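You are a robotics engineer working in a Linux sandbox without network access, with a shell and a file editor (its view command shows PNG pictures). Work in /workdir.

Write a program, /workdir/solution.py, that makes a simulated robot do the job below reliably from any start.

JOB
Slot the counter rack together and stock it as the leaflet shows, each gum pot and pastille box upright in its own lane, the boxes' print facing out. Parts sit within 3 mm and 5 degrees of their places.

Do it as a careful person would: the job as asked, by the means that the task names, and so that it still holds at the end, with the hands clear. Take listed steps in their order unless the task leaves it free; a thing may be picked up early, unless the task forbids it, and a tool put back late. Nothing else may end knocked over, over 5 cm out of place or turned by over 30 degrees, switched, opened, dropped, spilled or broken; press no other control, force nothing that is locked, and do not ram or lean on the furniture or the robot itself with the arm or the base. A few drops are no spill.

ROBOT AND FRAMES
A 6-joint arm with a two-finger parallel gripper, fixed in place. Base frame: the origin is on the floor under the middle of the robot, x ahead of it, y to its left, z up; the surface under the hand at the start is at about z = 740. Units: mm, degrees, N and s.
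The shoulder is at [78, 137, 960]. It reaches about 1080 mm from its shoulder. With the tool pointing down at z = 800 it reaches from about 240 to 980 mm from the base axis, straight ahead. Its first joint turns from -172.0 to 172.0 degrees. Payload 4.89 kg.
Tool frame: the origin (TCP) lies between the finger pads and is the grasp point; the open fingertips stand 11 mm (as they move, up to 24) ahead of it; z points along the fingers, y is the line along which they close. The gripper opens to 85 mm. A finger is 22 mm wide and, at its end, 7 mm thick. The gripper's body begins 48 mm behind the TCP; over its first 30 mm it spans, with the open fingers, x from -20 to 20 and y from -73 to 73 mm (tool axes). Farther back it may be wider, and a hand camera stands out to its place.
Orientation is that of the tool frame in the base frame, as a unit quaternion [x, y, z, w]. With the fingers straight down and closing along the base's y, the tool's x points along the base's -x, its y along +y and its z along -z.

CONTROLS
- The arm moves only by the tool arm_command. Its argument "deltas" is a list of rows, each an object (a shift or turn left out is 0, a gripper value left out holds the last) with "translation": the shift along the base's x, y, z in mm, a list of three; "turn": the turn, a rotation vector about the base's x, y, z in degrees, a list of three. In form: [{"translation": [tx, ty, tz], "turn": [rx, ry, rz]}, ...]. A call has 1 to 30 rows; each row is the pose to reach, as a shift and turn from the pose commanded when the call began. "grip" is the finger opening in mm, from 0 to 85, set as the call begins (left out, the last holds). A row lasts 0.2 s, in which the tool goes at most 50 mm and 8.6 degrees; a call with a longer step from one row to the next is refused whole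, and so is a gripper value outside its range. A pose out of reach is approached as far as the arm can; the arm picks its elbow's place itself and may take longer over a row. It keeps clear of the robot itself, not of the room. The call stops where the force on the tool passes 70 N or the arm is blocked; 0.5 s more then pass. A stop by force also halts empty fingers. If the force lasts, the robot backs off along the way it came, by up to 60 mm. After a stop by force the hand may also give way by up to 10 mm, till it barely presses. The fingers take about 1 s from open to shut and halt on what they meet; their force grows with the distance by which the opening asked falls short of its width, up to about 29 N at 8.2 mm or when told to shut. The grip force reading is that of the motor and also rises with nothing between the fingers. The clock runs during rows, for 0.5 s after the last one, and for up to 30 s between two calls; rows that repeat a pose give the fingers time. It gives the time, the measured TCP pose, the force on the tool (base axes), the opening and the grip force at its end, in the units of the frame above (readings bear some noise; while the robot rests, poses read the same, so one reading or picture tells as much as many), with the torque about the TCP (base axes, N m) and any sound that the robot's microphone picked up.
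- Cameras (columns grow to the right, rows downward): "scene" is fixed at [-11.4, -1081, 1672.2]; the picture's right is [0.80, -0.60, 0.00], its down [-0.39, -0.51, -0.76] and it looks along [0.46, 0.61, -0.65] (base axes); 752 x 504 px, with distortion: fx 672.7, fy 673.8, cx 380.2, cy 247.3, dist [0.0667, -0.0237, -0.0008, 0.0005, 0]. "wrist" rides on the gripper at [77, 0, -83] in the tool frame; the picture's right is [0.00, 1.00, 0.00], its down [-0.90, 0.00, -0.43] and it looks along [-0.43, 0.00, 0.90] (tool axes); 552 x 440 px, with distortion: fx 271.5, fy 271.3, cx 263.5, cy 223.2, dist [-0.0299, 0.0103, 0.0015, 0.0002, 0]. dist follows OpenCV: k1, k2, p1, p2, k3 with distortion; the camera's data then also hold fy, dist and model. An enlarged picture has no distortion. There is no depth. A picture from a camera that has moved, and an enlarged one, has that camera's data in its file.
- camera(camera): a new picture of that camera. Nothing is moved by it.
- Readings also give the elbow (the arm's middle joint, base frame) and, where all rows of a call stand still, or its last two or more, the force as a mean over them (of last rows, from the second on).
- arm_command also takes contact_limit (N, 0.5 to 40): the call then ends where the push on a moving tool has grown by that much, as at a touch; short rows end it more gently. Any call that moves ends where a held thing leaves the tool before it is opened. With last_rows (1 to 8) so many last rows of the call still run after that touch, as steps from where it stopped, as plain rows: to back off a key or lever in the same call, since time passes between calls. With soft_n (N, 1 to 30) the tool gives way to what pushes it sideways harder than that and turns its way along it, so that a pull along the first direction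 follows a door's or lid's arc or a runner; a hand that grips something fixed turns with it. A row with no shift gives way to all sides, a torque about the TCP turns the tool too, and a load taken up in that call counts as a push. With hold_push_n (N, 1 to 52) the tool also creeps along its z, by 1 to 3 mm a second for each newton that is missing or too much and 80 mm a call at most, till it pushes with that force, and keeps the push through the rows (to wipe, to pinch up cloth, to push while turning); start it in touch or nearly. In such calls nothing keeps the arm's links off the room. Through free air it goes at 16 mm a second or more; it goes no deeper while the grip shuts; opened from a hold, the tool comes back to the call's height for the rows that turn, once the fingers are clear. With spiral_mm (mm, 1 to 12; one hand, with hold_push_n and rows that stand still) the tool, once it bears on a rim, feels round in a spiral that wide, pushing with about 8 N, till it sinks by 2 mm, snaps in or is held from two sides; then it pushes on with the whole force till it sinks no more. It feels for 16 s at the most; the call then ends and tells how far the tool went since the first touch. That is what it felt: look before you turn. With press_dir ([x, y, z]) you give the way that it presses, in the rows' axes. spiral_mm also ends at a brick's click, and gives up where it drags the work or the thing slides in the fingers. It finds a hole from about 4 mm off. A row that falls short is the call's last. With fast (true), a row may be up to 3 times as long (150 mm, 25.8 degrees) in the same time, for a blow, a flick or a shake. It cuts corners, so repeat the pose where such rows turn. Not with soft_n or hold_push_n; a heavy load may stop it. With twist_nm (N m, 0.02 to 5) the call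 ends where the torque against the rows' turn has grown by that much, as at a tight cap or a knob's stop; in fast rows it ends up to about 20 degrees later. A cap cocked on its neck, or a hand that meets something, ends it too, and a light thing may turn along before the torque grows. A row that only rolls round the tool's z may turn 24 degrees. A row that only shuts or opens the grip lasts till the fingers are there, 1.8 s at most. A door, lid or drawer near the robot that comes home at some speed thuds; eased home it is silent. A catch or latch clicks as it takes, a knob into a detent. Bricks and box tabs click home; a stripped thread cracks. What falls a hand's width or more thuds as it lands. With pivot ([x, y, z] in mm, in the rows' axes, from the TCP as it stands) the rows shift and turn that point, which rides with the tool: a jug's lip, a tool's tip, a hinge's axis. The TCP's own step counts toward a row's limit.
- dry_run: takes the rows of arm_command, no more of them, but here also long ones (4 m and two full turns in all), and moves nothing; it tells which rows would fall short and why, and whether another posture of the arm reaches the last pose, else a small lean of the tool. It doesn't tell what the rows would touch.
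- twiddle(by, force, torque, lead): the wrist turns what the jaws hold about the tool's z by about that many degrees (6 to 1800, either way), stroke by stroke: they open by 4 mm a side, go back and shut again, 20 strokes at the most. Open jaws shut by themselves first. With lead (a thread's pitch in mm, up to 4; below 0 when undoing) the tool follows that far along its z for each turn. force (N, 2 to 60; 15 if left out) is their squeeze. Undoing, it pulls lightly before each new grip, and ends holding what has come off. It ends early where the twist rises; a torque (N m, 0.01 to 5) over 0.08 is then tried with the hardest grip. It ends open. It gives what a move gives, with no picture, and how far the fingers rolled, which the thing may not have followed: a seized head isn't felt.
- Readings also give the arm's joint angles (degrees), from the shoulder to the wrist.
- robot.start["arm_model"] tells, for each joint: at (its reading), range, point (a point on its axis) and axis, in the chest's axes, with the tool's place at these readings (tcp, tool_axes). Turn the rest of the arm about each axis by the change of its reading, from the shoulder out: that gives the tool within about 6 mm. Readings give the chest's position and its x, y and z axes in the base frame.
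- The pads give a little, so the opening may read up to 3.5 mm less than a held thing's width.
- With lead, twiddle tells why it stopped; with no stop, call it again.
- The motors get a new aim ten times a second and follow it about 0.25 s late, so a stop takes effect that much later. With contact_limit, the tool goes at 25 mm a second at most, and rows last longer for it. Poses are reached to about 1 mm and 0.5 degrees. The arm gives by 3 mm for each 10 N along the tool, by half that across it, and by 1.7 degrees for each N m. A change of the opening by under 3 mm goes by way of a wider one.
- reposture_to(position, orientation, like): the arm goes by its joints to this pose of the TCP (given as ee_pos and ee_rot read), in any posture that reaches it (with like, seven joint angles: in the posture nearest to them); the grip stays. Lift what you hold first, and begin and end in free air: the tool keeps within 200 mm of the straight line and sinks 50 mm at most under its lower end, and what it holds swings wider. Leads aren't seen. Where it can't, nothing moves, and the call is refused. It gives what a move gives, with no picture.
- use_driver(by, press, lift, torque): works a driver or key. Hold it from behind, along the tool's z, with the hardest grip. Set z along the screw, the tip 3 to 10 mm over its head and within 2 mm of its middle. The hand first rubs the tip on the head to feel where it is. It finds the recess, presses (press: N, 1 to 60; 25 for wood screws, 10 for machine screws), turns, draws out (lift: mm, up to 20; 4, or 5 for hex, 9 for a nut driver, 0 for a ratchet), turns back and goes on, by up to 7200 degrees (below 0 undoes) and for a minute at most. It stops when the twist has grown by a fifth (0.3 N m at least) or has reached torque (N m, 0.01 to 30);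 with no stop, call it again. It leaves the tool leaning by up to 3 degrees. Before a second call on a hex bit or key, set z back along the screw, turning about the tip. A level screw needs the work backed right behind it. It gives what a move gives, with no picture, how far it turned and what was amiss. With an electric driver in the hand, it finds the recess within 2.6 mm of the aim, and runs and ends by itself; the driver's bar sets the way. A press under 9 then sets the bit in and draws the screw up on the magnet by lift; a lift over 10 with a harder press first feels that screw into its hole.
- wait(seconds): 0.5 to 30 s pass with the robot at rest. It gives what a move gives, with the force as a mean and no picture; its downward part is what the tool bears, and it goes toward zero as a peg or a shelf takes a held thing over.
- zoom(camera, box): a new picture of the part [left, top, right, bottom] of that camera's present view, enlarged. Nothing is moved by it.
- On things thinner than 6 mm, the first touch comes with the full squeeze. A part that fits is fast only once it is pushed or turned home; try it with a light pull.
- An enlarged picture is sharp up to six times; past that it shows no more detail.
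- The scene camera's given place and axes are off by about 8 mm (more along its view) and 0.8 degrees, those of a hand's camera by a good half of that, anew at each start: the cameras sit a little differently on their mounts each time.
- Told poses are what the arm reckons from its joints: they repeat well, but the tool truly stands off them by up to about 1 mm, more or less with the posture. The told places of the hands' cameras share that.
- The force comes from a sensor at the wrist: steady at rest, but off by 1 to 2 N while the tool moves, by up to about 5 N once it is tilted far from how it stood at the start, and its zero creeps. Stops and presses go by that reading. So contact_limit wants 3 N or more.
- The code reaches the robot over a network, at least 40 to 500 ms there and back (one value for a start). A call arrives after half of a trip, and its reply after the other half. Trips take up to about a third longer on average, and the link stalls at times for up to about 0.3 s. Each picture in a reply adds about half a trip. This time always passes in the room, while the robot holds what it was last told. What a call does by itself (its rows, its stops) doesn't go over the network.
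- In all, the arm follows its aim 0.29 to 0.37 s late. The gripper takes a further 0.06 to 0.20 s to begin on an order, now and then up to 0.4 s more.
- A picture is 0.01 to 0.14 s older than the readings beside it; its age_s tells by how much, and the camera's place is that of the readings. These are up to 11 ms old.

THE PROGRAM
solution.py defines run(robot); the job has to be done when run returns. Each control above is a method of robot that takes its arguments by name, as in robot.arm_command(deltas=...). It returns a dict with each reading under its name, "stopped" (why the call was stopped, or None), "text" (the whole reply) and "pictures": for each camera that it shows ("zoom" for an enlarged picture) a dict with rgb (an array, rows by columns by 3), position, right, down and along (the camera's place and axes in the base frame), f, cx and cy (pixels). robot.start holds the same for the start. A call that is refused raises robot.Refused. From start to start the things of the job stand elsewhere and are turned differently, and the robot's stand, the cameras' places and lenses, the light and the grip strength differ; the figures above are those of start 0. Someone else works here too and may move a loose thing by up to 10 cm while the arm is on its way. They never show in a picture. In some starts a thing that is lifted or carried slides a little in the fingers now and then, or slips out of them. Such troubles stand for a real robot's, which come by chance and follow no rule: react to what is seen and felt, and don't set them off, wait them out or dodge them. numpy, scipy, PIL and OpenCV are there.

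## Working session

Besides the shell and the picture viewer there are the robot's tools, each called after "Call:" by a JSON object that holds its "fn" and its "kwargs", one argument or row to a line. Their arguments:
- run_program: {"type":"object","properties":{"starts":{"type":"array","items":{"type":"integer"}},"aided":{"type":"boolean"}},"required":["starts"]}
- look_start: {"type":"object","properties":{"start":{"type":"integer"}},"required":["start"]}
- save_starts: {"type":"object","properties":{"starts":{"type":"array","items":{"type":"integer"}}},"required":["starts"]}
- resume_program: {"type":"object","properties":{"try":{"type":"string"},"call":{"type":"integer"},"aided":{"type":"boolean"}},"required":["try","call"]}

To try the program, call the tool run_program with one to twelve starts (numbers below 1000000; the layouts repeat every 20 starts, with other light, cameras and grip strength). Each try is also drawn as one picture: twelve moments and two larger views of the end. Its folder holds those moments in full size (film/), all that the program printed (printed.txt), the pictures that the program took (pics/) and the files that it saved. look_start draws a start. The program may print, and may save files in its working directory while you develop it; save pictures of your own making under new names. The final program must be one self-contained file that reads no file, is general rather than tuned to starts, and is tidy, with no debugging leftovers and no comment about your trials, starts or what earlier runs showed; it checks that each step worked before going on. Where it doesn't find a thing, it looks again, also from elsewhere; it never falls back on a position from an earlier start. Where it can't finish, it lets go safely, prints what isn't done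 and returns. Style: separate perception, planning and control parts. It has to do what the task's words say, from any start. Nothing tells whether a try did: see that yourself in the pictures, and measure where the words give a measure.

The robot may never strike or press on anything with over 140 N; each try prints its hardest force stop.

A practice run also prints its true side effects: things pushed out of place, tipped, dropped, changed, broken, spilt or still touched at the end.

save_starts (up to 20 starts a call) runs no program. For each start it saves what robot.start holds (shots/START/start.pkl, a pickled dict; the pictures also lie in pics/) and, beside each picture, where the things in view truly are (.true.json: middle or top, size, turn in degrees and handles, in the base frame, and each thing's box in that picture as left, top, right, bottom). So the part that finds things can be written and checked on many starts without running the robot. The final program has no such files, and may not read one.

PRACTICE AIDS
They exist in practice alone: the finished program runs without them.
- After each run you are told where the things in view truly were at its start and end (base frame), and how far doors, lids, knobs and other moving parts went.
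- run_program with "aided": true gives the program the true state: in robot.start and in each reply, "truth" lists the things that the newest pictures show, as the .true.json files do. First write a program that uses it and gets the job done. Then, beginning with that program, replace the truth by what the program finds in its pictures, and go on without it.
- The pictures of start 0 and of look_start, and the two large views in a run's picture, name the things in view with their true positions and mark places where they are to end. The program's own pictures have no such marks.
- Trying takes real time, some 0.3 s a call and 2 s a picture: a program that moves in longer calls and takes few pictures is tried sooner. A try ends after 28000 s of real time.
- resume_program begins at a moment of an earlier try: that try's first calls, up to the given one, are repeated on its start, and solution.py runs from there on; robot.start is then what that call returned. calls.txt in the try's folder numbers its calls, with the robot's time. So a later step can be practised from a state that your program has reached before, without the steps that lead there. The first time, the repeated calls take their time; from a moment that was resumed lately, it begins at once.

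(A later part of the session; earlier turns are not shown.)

```bash
cd /workdir && ls && wc -l src/*.py && cat build.sh drops.py pick2.py
```

```text
aid.py
b2.sh
brief.sh
build.sh
cal5.npy
col.py
dc.py
devlib.py
drops.py
dv.py
ed.py
endchk.py
enddet.py
enddet2.py
ev.sh
exp_head.py
geo1.py
geo2.py
geo3.py
last.sh
lg.sh
mont.py
pick1.py
pick2.py
pics
runs
shots
show.py
slides.py
solution.py
src
src_bak_030
src_bak_035
src_bak_036
start0
sum.py
t1.py
t10.pkl
t10.py
t11.pkl
t11.py
t11a.pkl
t12.py
t13.py
t14.py
t15.py
t16.py
t17.py
t18.pkl
t18.py
t18_old.pkl
t19.pkl
t19.py
t2.py
t20.py
t21.py
t22.py
t23.py
t24.py
t25.py
t26.py
t27.py
t28.py
t3.py
t4.py
t5.py
t6.py
t7.py
t8.py
t9.pkl
t9.py
   167 src/a_head.py
   184 src/b_product.py
   403 src/c_see.py
   171 src/c_tumble.py
    76 src/d_kin.py
   403 src/d_plan.py
   119 src/e_arm.py
   257 src/f_bench.py
   312 src/g_job.py
    85 src/z_dev.py
  2177 total
#!/bin/bash
cd /workdir; if [ "$1" = final ]; then cat src/[a-y]_*.py > solution.py; else cat src/[a-z]_*.py $1 > solution.py; fi; python3 -c "import solution"
# dev hook: lets chosen parts fall in transit, once each
import random
_DROP = {}
_put = Handler.put
def _dput(self, move):
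    b, arm = self.bench, self.arm; k = b.parts.index(move.thing)
    if not _DROP: _DROP['rnd'] = random.Random(int(b.base.centre[0] * 100)); _DROP['todo'] = PICK(_DROP['rnd'])
    if k in _DROP['todo'] and move.holder is b.base:
        rnd = _DROP['rnd']; _DROP['todo'].remove(k)
        top = b.kinematics.leaned(shift(z=b.safe_height() - arm.aim[2, 3]) @ arm.aim)
        way = (b.base.centre - move.thing.centre) * (1, 1, 0) * rnd.choice([0.0, 0.05, 0.15, 0.3, 0.45, 0.6])
        arm.move(top, shift(*way) @ top @ turn(rnd.uniform(-6, 6), rnd.uniform(-8, 8)))
        log('NOTE test drop'); load, arm.load = arm.load, []; arm.grip(min(85, arm.opening + 20)); arm.load = load
        raise Dropped('test drop')
    _put(self, move)
Handler.put = _dput
_install = install
def install(bench, handler, part, place):
    if bench.parts.index(part) in ONLY:
        try: _install(bench, handler, part, place)
        except Trouble as e: print('GAVE UP', e)
ONLY = (0, 3, 4)
def PICK(rnd): return [0, 3, 4]
```

```bash
cd /workdir && diff -r src_bak_036 src
```

```text
diff -r src_bak_036/d_plan.py src/d_plan.py
13a14,24
> # Where a plate can be taken by an edge that juts out: x and z in its frame, and the way that the edge faces.
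> LIPS = {
>     "divider": [(28, 61, 0), (-25.5, 48.5, -42), (65, 45, 90), (65, 18, 90), (-65, 18, -90)]
>     + [(x, 0, 180) for x in (0, -45, 45)],
>     "side panel": [(27.5, 84, -34), (-25.5, 59, -47), (65, 45, 90), (65, 18, 90), (65, 78, 90), (-65, 22, -90)]
>     + [(x, 0, 180) for x in (0, -45, 45)],
>     "rail": [(112, 14, 90), (-112, 14, -90)],
>     "header": [(x, 130, 0) for x in (0, -45, 45, -85, 85)]
>     + [(112 * side, z, 90 * side) for z in (65, 40, 90, 15, 105) for side in (1, -1)]
>     + [(x, 0, 180) for x in (0, -65, 65)],
> }
29c40,43
<     """The tool's pose in a thing's frame, the thing's width there, and how much the grasp is disliked."""
---
>     """The tool's pose in a thing's frame, the thing's width there, and how much the grasp is disliked.
> 
>     A grasp that meets a plate askew turns into another one as the plate lines up with the fingers.
>     """
34a49,53
>     lined_up: "Grasp" = None
> 
>     @property
>     def held(self):
>         return self.lined_up or self
72a92,104
> def lip_grasps(kind, pose):
>     """Grasps from above with one finger under a raised edge, for a plate that lies too flat to be met squarely."""
>     upper, depth = np.sign(pose[2, 1]), 10.0
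>     for (x, z, facing), skew, yaw in product(LIPS.get(kind, ()), (15, 28, 38, 46), (0, 180)):
>         edge, hand = shift(x, 0, z) @ turn(y=facing), turn(z=yaw) @ DOWN
>         if abs(pose[2, 1]) > 0.6 and (pose @ edge)[2, 3] > TABLE_Z + 12:
>             width = (5 + depth * np.sin(np.radians(skew))) / np.cos(np.radians(skew))
>             askew = edge @ shift(0, -2.5 * upper) @ turn(x=-upper * skew) @ shift(0, upper * width / 2)
>             cost = 5 + skew / 20 + abs(apply(inverse(edge), SHAPES[kind].middle)[0]) / 25
>             yield Grasp(askew @ hand @ shift(z=depth - fingertip(width)), width, cost,
>                         lined_up=Grasp(edge @ hand @ shift(z=depth + skew / 20 - fingertip(5)), 5.0))
> 
> 
75c107
<     grasps, up = [], pose[2, :3]
---
>     grasps, up = list(lip_grasps(kind, pose)), pose[2, :3]
237c269,271
<             yield from chain(self.pushes(), self.clearances())
---
>             ways = self.pushes(), self.clearances()
>             # A push may lay the header board flat on the table, where it cannot be gripped.
>             yield from chain(*reversed(ways) if kind == "header" else ways)
248c282
<         """Moves that stand a fallen plate upright, or first on its end, or else lay it where there is room."""
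---
>         """Moves that stand a fallen plate upright, or first on its end or its top, or else lay it where there is room."""
259a294,295
>         if tilt_of(self.thing.pose) < 165:
>             yield from self.transfers(grasps, self.grooves(self.stands, 200.3 if kind == "side panel" else 180))
332c368
<                 put, turned = best_turn(target, grasp)
---
>                 put, turned = best_turn(target, grasp.held)
diff -r src_bak_036/g_job.py src/g_job.py
65,68c65,68
<         if not hindered and grasp.least < arm.grip(grasp.closing) < grasp.width + 3:
<             thing.hand_to(arm, nudge(as_six(inverse(arm.pose) @ tool) * (1, 0, 1, 0, 1, 0)) @ inverse(grasp.tool))
<             arm.grasp = grasp
<             if self.lift(thing, empty):
---
>         if not hindered and grasp.held.least < arm.grip(grasp.held.closing) < grasp.width + 3:
>             thing.hand_to(arm, nudge(as_six(inverse(arm.pose) @ tool) * (1, 0, 1, 0, 1, 0)) @ inverse(grasp.held.tool))
>             arm.grasp = grasp.held
>             if (not grasp.lined_up or self.tip_up(move)) and self.lift(thing, empty):
74a75,88
>     def tip_up(self, move):
>         """Raises a plate that is held askew about its far edge, till it hangs; tells whether nothing hindered that."""
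>         arm, held = self.arm, move.grasp.held.tool
>         length = apply(inverse(held), move.thing.shape.vertices)[:, 2].max()
>         hinge, skew = move.source @ held @ shift(z=length), as_six(inverse(held) @ move.grasp.tool)
>         angle = np.degrees(np.arctan2(hinge[2, 1], -hinge[2, 2]))
>         arc = [shift(z=10 * s) @ hinge @ turn(x=s * angle) @ shift(z=-length) @ nudge((1 - s) * skew)
>                for s in np.linspace(0, 1, 25)]
>         arc = [arm.kinematics.leaned(pose) for pose in arc]
>         if arm.follow(arc[1:], contact_limit=12):
>             return True
>         arm.follow(arc[np.argmin([gap_between(pose, arm.pose)[0] for pose in arc])::-1], contact_limit=12)
>         return False
> 
124c138
<                         bench.planner(thing).obstacles.cost(self.tool_for(move.target), move.grasp.opening)):
---
>                         bench.planner(thing).obstacles.cost(self.tool_for(move.target), move.grasp.held.opening)):
129c143
<         self.release(thing, move.grasp.opening)
---
>         self.release(thing, move.grasp.held.opening)
226a241
>         move = self.way_back
228,233c243,249
<             self.put(self.way_back)
<         except Dropped:
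<             raise
<         except Trouble:
<             if self.arm.load:
<                 self.set_down(self.way_back.thing)
---
>             if not move.grasp.lined_up:
>                 self.put(move)
>         except Trouble as trouble:
>             if isinstance(trouble, Dropped):
>                 raise
>         if self.arm.load:
>             self.set_down(move.thing)
```

```bash
cd /workdir && cat src/g_job.py src/e_arm.py
```

```text
BEFORE_HAND = [(110, -70, 70), (110, 70, 70), (-30, 0, 0)]
SLOT_LEAD = 6.0


class Handler:
    """Takes things up and sets them down."""

    def __init__(self, bench):
        self.bench, self.arm, self.eyes = bench, bench.arm, bench.eyes
        self.way_back = None

    def carry_out(self, move):
        """Does a move. If that fails, the thing is put back, so the hand ends empty, and has to be looked at anew."""
        thing = move.thing
        thing.likely = [move.source, move.target]
        try:
            try:
                self.take(move)
                self.put(move)
            except Trouble as trouble:
                if self.arm.load and not isinstance(trouble, Dropped):
                    self.put_back()
                    self.bench.lose(thing)
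                raise
        except Dropped:
            self.bench.lose(thing)
            raise

    def push(self, push):
        """Slides a fallen thing along the table; it has to be found again afterward."""
        arm, bench, thing = self.arm, self.bench, push.thing
        self.approach(push.tool, 1.0)
        if arm.feel(push.tool, 4):
            arm.press(shift(z=1.5) @ arm.aim)
        arm.feel(shift(*push.way) @ arm.aim, 4)
        thing.pose = shift(*(arm.pose - push.tool)[:2, 3]) @ thing.pose
        thing.likely = [thing.pose]
        bench.lose(thing)
        arm.move(shift(*-3 * unit(push.way)[:2], 60) @ arm.aim, step=20)

    def approach(self, tool, opening):
        self.bench.hover(tool, grip=opening)
        if self.bench.refresh():
            raise Trouble("things were moved")

    def take(self, move):
        """Looks at the thing, grips it and lifts it free."""
        arm, bench, thing, grasp = self.arm, self.bench, move.thing, move.grasp
        thing.pose = move.source
        obstacles = bench.planner(thing).obstacles
        opening = next((w for w in (grasp.opening + 8, grasp.opening + 4)
                        if w < 85 and obstacles.clearance(thing.pose @ grasp.tool, w) > 3), grasp.opening)
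        self.approach(thing.pose @ grasp.tool, opening)
        if thing.kind in STOCK:
            arm.move(raised(thing.pose @ grasp.tool, 45))
            bench.refine(self.eyes.look(points=thing.corners), thing)
        elif thing.holder:
            view = self.eyes.look(points=thing.holder.corners)
            bench.refine(view, thing.holder)
            bench.refine(view, thing)
        self.way_back, tool = Move(thing, grasp, thing.pose, thing.holder, thing.local), thing.pose @ grasp.tool
        arm.move(raised(tool, 35))
        hindered = arm.feel(tool, 5) and gap_between(arm.pose, tool)[0] > 2
        empty = arm.weigh()
        if not hindered and grasp.held.least < arm.grip(grasp.held.closing) < grasp.width + 3:
            thing.hand_to(arm, nudge(as_six(inverse(arm.pose) @ tool) * (1, 0, 1, 0, 1, 0)) @ inverse(grasp.held.tool))
            arm.grasp = grasp.held
            if (not grasp.lined_up or self.tip_up(move)) and self.lift(thing, empty):
                return
        bench.misses.append(tool)
        bench.lose(thing)
        self.release(thing, opening)
        raise Trouble(f"the {thing.name} could not be taken up")

    def tip_up(self, move):
        """Raises a plate that is held askew about its far edge, till it hangs; tells whether nothing hindered that."""
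        arm, held = self.arm, move.grasp.held.tool
        length = apply(inverse(held), move.thing.shape.vertices)[:, 2].max()
        hinge, skew = move.source @ held @ shift(z=length), as_six(inverse(held) @ move.grasp.tool)
        angle = np.degrees(np.arctan2(hinge[2, 1], -hinge[2, 2]))
        arc = [shift(z=10 * s) @ hinge @ turn(x=s * angle) @ shift(z=-length) @ nudge((1 - s) * skew)
               for s in np.linspace(0, 1, 25)]
        arc = [arm.kinematics.leaned(pose) for pose in arc]
        if arm.follow(arc[1:], contact_limit=12):
            return True
        arm.follow(arc[np.argmin([gap_between(pose, arm.pose)[0] for pose in arc])::-1], contact_limit=12)
        return False

    def lift(self, thing, empty):
        """Lifts the load a little; where more comes up with it, lowers it again. Tells whether it came free."""
        arm = self.arm
        lean = as_six(levelled(thing.pose) @ inverse(thing.pose))[3:]
        if thing.kind not in STOCK and abs(thing.pose[2, 1]) < 0.5 and 2 < np.linalg.norm(lean) < 10:
            # A plate that leans in its groove jams there.
            foot = shift(*thing.corners[thing.corners[:, 2].argmin()])
            arm.feel(foot @ turn(*lean) @ inverse(foot) @ arm.aim, 8)
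        down = arm.aim
        if arm.feel(raised(down, 14), 12) or arm.weigh() - empty > (4.1 if thing.kind == "header" else 2.9):
            arm.feel(down, 8)
            return False
        return True

    def release(self, thing, opening):
        """Lets go, and rises till the fingers are above the thing."""
        arm = self.arm
        arm.grip(opening)
        rise = max(45, thing.corners[:, 2].max() + 35 - arm.aim[2, 3])
        arm.move(arm.kinematics.leaned(raised(arm.aim, rise)), step=20)

    def look_close(self, thing, holder):
        """Sees where the holder stands, and how a plate sits between the fingers."""
        arm, bench = self.arm, self.bench
        if arm.grasp.edgewise:
            views = bench.both_views(holder, np.r_[thing.corners, holder.corners])
            spread = looseness(thing.shape) * (1.5, 1.5, 1.5, 1, 4, 4)
            found = fit(views, thing, thing.pose, spread, bench.things(thing), thing.pose @ shift(*thing.shape.middle))
        else:
            view = bench.holder_view(holder, apply(arm.pose, BEFORE_HAND))
            frame = shift(*apply(arm.pose, (0, 0, fingertip(arm.opening) - 9))) @ turn(z=yaw_of(arm.pose @ turn(z=90)) + 90)
            found = fit([view], thing, thing.pose, (1, 0.4, 0.02, 0.05, 0.02, 0.2), (), frame)
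        if found.good and thing.kind not in STOCK:
            thing.pose = found.pose

    def tool_for(self, pose):
        """The tool's pose that puts the load at a pose."""
        return pose @ inverse(self.arm.load[0].local)

    def put(self, move):
        arm, bench, thing = self.arm, self.bench, move.thing
        if move.grasp.at_end:
            self.lay_in(move)
        else:
            for attempt in range(3):
                bench.hover(self.tool_for(move.target))
                if not bench.refresh():
                    break
                if attempt == 2 or {move.holder, bench.base} & {*bench.unseen} or np.isinf(
                        bench.planner(thing).obstacles.cost(self.tool_for(move.target), move.grasp.held.opening)):
                    raise Trouble("things were moved")
            self.insert(move)
        thing.hand_to(move.holder)
        thing.local = move.place
        self.release(thing, move.grasp.held.opening)
        if max(tilt_of(move.source), tilt_of(move.target)) > 15:
            bench.lose(thing)

    def insert(self, move):
        """Lowers the load into its place by feel, since it may have slid or tipped in the fingers."""
        arm, thing = self.arm, move.thing
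        slotted = move.in_rack and thing.kind in UPRIGHTS
        lead = shift(-SLOT_LEAD * slotted)
        for patience in (3, 10, 10, 3) if move.slots_in else (10,):
            if arm.feel(self.tool_for(shift(z=move.rise + 8) @ move.target @ lead), 6):
                raise Trouble(f"the {thing.name} met something on its way")
            if move.holder:
                self.look_close(thing, move.holder)
            free = arm.press(self.tool_for(shift(z=move.rise) @ move.target @ lead))
            if self.slot_in(move, free) if slotted else self.sink(move, move.target, free, patience) is not None:
                if move.slots_in and move.in_rack:
                    self.press_home()
                return
            if move.slots_in:
                self.gauge(move)
        raise Trouble(f"the {thing.name} did not go in")

    def slot_in(self, move, free):
        """Enters an upright ahead of its place and slides it to the slot's back end, where all the notches line up."""
        entered = self.sink(move, shift(z=24) @ move.target @ shift(-SLOT_LEAD), free, 8, beyond=0)
        if entered is None:
            return False
        back = entered @ shift(SLOT_LEAD + 2)
        push = (self.arm.press(self.tool_for(back)) - free) @ back[:3, :3]
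        held_back = (inverse(back) @ move.thing.pose)[0, 3]
        return self.sink(move, shift(z=-24) @ back @ shift(held_back + 1, push[1] / 4), free, 2) is not None

    def sink(self, move, target, free, patience, beyond=9):
        """Lowers the load to a pose; gives the pose as shifted, or None if the load sticks too often on the way.

        It gives way to the chamfers that it meets, and feels about for the opening where it meets a rim.
        Free is the force on the tool with nothing touched.
        """
        arm, thing = self.arm, move.thing
        sidesteps, stride = iter([0, 1, -2, 0, 3, -4, 5, -6]), 1.8 if move.slots_in else 3.6
        for attempt in range(11):
            touched = arm.feel(self.tool_for(shift(z=-beyond) @ target), 4, step=1.8)
            touch = arm.aim
            height = (touch - self.tool_for(target))[2, 3]
            if not touched or height < (4 if move.slots_in else 18):
                return target
            depth = min(3 + 2 * attempt, 7) if move.slots_in else 3
            sideways = (arm.press(shift(z=-depth) @ touch) - free) * (1, 1, 0)
            sunk, push = (touch - arm.pose)[2, 3], np.linalg.norm(sideways)
            patience -= height < 22 and sunk < 2
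            if not patience:
                break
            if push > 1.3 or sunk > 2:
                give = unit(sideways) * np.clip(push / 4.5, 0.7, 1.1) * stride * (push > 1.3)
                lift = -sunk if move.slots_in else 2
            else:
                axes = move.holder.pose if move.in_rack and not move.slots_in else target
                interlocking = move.in_rack and thing.kind in CROSSPIECES and height < 19
                give, lift = next(sidesteps, 0) * stride * axes[:3, 0 if interlocking else 1], 3
            target = shift(*give) @ target
            arm.press(shift(*give) @ shift(z=lift) @ touch)
            if lift > 2 and not give.any() and move.holder:
                self.look_close(thing, move.holder)
        return None

    def gauge(self, move):
        """Presses a plate onto the ledge beside its place: that squares it, and tells how far it has slid down."""
        arm, thing = self.arm, move.thing
        ledge = move.ledge @ shift(0, (inverse(move.target) @ thing.pose)[1, 3])
        level = self.tool_for(move.target)[2, 3] + move.rise
        arm.move(at_level(arm.aim, level), at_level(self.tool_for(ledge), level), step=8)
        if arm.feel(self.tool_for(shift(z=-5) @ ledge), 4, step=1.8):
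            self.press_home(13 if thing.kind in UPRIGHTS else 7)
            slide = (thing.pose - ledge)[2, 3]
            thing.pose = shift(z=-slide * (-8 < slide < 19)) @ thing.pose
        arm.move(shift(z=15) @ arm.aim, step=8)

    def press_home(self, depth=7):
        """Presses the load down till it sinks no more, and eases off."""
        arm = self.arm
        for _ in range(3):
            level = arm.pose[2, 3]
            arm.press(at_level(arm.aim, level - depth))
            if level - arm.pose[2, 3] < 2:
                break
        arm.press(at_level(arm.aim, arm.pose[2, 3]))

    def lay_in(self, move):
        """Lays a rail held by its end into a groove close by: the near end first, which then guides the rest."""
        half = move.holder.shape.high[0]
        level, sloping = (self.tool_for(move.target @ shift(-half) @ turn(y=-slope) @ shift(half)) for slope in (0, 3))
        self.arm.move(shift(z=15) @ sloping, step=15)
        self.arm.feel(shift(z=4) @ sloping, 4)
        self.arm.feel(shift(z=0.5) @ level, 4)

    def put_back(self):
        """Returns the load to where it was taken or, failing that, sets it down."""
        move = self.way_back
        try:
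            if not move.grasp.lined_up:
                self.put(move)
        except Trouble as trouble:
            if isinstance(trouble, Dropped):
                raise
        if self.arm.load:
            self.set_down(move.thing)

    def set_down(self, thing):
        """Lowers the load till it rests, on an empty part of the table if the arm gets there, and lets go."""
        arm, bench = self.arm, self.bench
        with suppress(Trouble):
            for _, spot in islice(bench.planner(thing).table_places([turn()]), 1):
                bench.hover(shift(*(spot[:3, 3] - thing.centre)) @ arm.aim)
        arm.feel(shift(z=TABLE_Z - 3 - thing.corners[:, 2].min()) @ arm.aim, 4)
        thing.likely = [thing.pose]
        bench.lose(thing)
        self.release(thing, arm.grasp.opening)


# ================================================================ job

def install(bench, handler, part, place):
    """Brings one part to its place in the rack and sees that it sits there."""
    problem, insertions = f"the {part.name} does not sit in its place", 0
    for _ in range(16):
        try:
            bench.find_lost()
            missing = [t for t in (bench.base, part.holder or part) if t in bench.unseen and not bench.find(t)]
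            if missing:
                problem = f"the {missing[0].name} was not found"
                break
            if bench.seated(part, place):
                part.hand_to(bench.base)
                return
            move = next(bench.planner(part).moves(place), None) if insertions < 4 else None
            if not move:
                problem = f"there is no way to bring the {part.name} to its place"
                break
            if isinstance(move, Push):
                handler.push(move)
                continue
            handler.carry_out(move)
            if move.in_rack:
                insertions += 1
                bench.inspect([part])
        except Trouble as trouble:
            problem = str(trouble)
    raise Trouble(problem)


def run(robot):
    arm = Arm(robot)
    bench = Bench(arm, Eyes(robot, arm))
    handler = Handler(bench)
    places = {part: place for part, (_, _, place) in zip(bench.parts, leaflet_steps())}
    try:
        bench.survey()
        for part in bench.parts:
            with suppress(Trouble) if part.kind in STOCK else nullcontext():
                install(bench, handler, part, places[part])
        bench.inspect([part for part in bench.parts if bench.seated(part, places[part])])
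        for part in bench.stock:
            install(bench, handler, part, places[part])
    except Trouble as trouble:
        print(f"Stopped: {trouble}.")
        with suppress(Trouble):
            bench.hover(arm.aim)
    left = [part.name for part in bench.parts if not bench.seated(part, places[part])]
    print("Not done: " + ", ".join(left) if left else "The rack is built and stocked.")
# ================================================================ control

class Trouble(Exception):
    """A step did not work out as planned."""


class Dropped(Trouble):
    """The load has left the fingers."""


class Arm:
    """Moves the tool to absolute poses. Its pose is the measured one, its aim the one last commanded."""

    def __init__(self, robot):
        self.robot = robot
        self.kinematics = Kinematics(robot.start)
        self.load, self.grasp = [], None
        self.read(robot.start)
        self.aim = self.pose

    def read(self, reading):
        self.reading = reading
        self.opening = reading["grip_width"]
        self.pose = shift(*reading["ee_pos"])
        self.pose[:3, :3] = Rotation.from_quat(reading["ee_rot"]).as_matrix()

    def follow(self, poses, **options):
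        """Goes through the poses; tells whether the last one was reached with no stop."""
        for first in range(0, len(poses), 30):
            part = poses[first:first + 30]
            rows = [{"translation": (p[:3, 3] - self.aim[:3, 3]).tolist(),
                     "turn": as_six(p @ inverse(self.aim))[3:].tolist()} for p in part]
            try:
                self.read(self.robot.arm_command(deltas=rows, **options))
            except self.robot.Refused as refusal:
                raise Trouble(f"the arm refused a move ({refusal})") from refusal
            distance, angle = gap_between(part[-1], self.pose)
            stop = self.reading["stopped"] or ""
            reached = not stop and distance < 9 and angle < 4
            if "row's line" in stop and angle < 2:
                way = unit(part[-1][:3, 3] - self.aim[:3, 3])
                self.aim = shift(*way * (way @ (self.pose - self.aim)[:3, 3])) @ self.aim
            else:
                pressing = not stop and np.linalg.norm(self.reading["ft_force"]) > 10
                self.aim = part[-1] if reached or pressing else self.pose
            if self.load and ("left the tool" in stop or self.opening < self.grasp.least):
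                raise Dropped(f"the {self.load[0].name} slipped out of the fingers")
            if not reached:
                return False
        return True

    def path(self, goals, step, angle):
        poses = [self.aim]
        for goal in goals:
            poses += self.kinematics.line(poses[-1], goal, step, angle)
        return poses[1:]

    def move(self, *goals, step=45.0, **options):
        """Goes through free air."""
        if not self.follow(self.path(goals, step, 8.0), **options):
            raise Trouble("the arm was stopped on its way")
        error = as_six(inverse(self.aim) @ self.pose)
        self.aim = self.aim @ nudge(error * (0.3 if np.linalg.norm(error) < 1.2 else 0.8))

    def feel(self, goal, force, step=5.0):
        """Goes slowly toward a pose; tells whether it met that much force before it got there."""
        return not self.follow(self.path([goal], step, 2.0), contact_limit=force)

    def press(self, goal):
        """Aims at a pose close by, whatever is in the way, and gives the force on the tool there."""
        self.follow(self.path([goal], 4.0, 2.0) + [goal] * 4)
        return np.array(self.reading.get("mean force", self.reading["ft_force"]))

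    def weigh(self):
        """The downward force on the tool at rest."""
        return -self.press(self.aim)[2]

    def grip(self, opening):
        self.follow([self.aim], grip=float(np.clip(opening, 0, 85)))
        return self.opening


class Eyes:
    """Takes views with the two cameras."""

    def __init__(self, robot, arm):
        self.robot, self.arm = robot, arm
        self.first = robot.start["pictures"]
        self.white = {name: table_colour(self.first[name]) for name in ("scene", "wrist")}
        self.correction = {"scene": np.eye(4), "wrist": np.eye(4)}
        self.mounts = [inverse(arm.pose) @ camera_pose(self.first["wrist"])]
        self.mount = self.mounts[0]

    def average_mount(self):
        self.mount = self.mount @ nudge(np.mean([as_six(inverse(self.mount) @ m) for m in self.mounts], axis=0))

    def look(self, camera="wrist", points=None, margin=15):
        """A view enlarged to the points, or else a whole one."""
        lens = self.first[camera]
        size = np.array(lens["rgb"].shape[1::-1])
        box = np.r_[0, 0, size]
        if points is not None:
            pose = self.arm.pose @ self.mount if camera == "wrist" else camera_pose(lens)
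            local = apply(inverse(pose @ self.correction[camera]), points)
            pixels = local[:, :2] / np.maximum(local[:, 2:], 1) * lens["f"] + (lens["cx"], lens["cy"])
            margin = np.maximum(margin, (130 - np.ptp(pixels, axis=0)) / 2)
            low = np.clip(pixels.min(0) - margin, 0, size - 130)
            box = np.r_[low, np.clip(pixels.max(0) + margin, low + 130, size)]
        picture = self.robot.zoom(camera=camera, box=[int(v) for v in box])["pictures"]["zoom"]
        blocks = finger_blocks(self.arm.opening)
        if camera == "wrist":
            self.mounts.append(inverse(self.arm.pose) @ camera_pose(picture))
            self.arm.pose = camera_pose(picture) @ inverse(self.mount)
        else:
            blocks += HOUSING_BLOCKS
        hand = apply(self.arm.pose, joined(*[block(*b) for b in blocks])[0])
        return View(picture, self.white[camera], self.correction[camera], hand)
```

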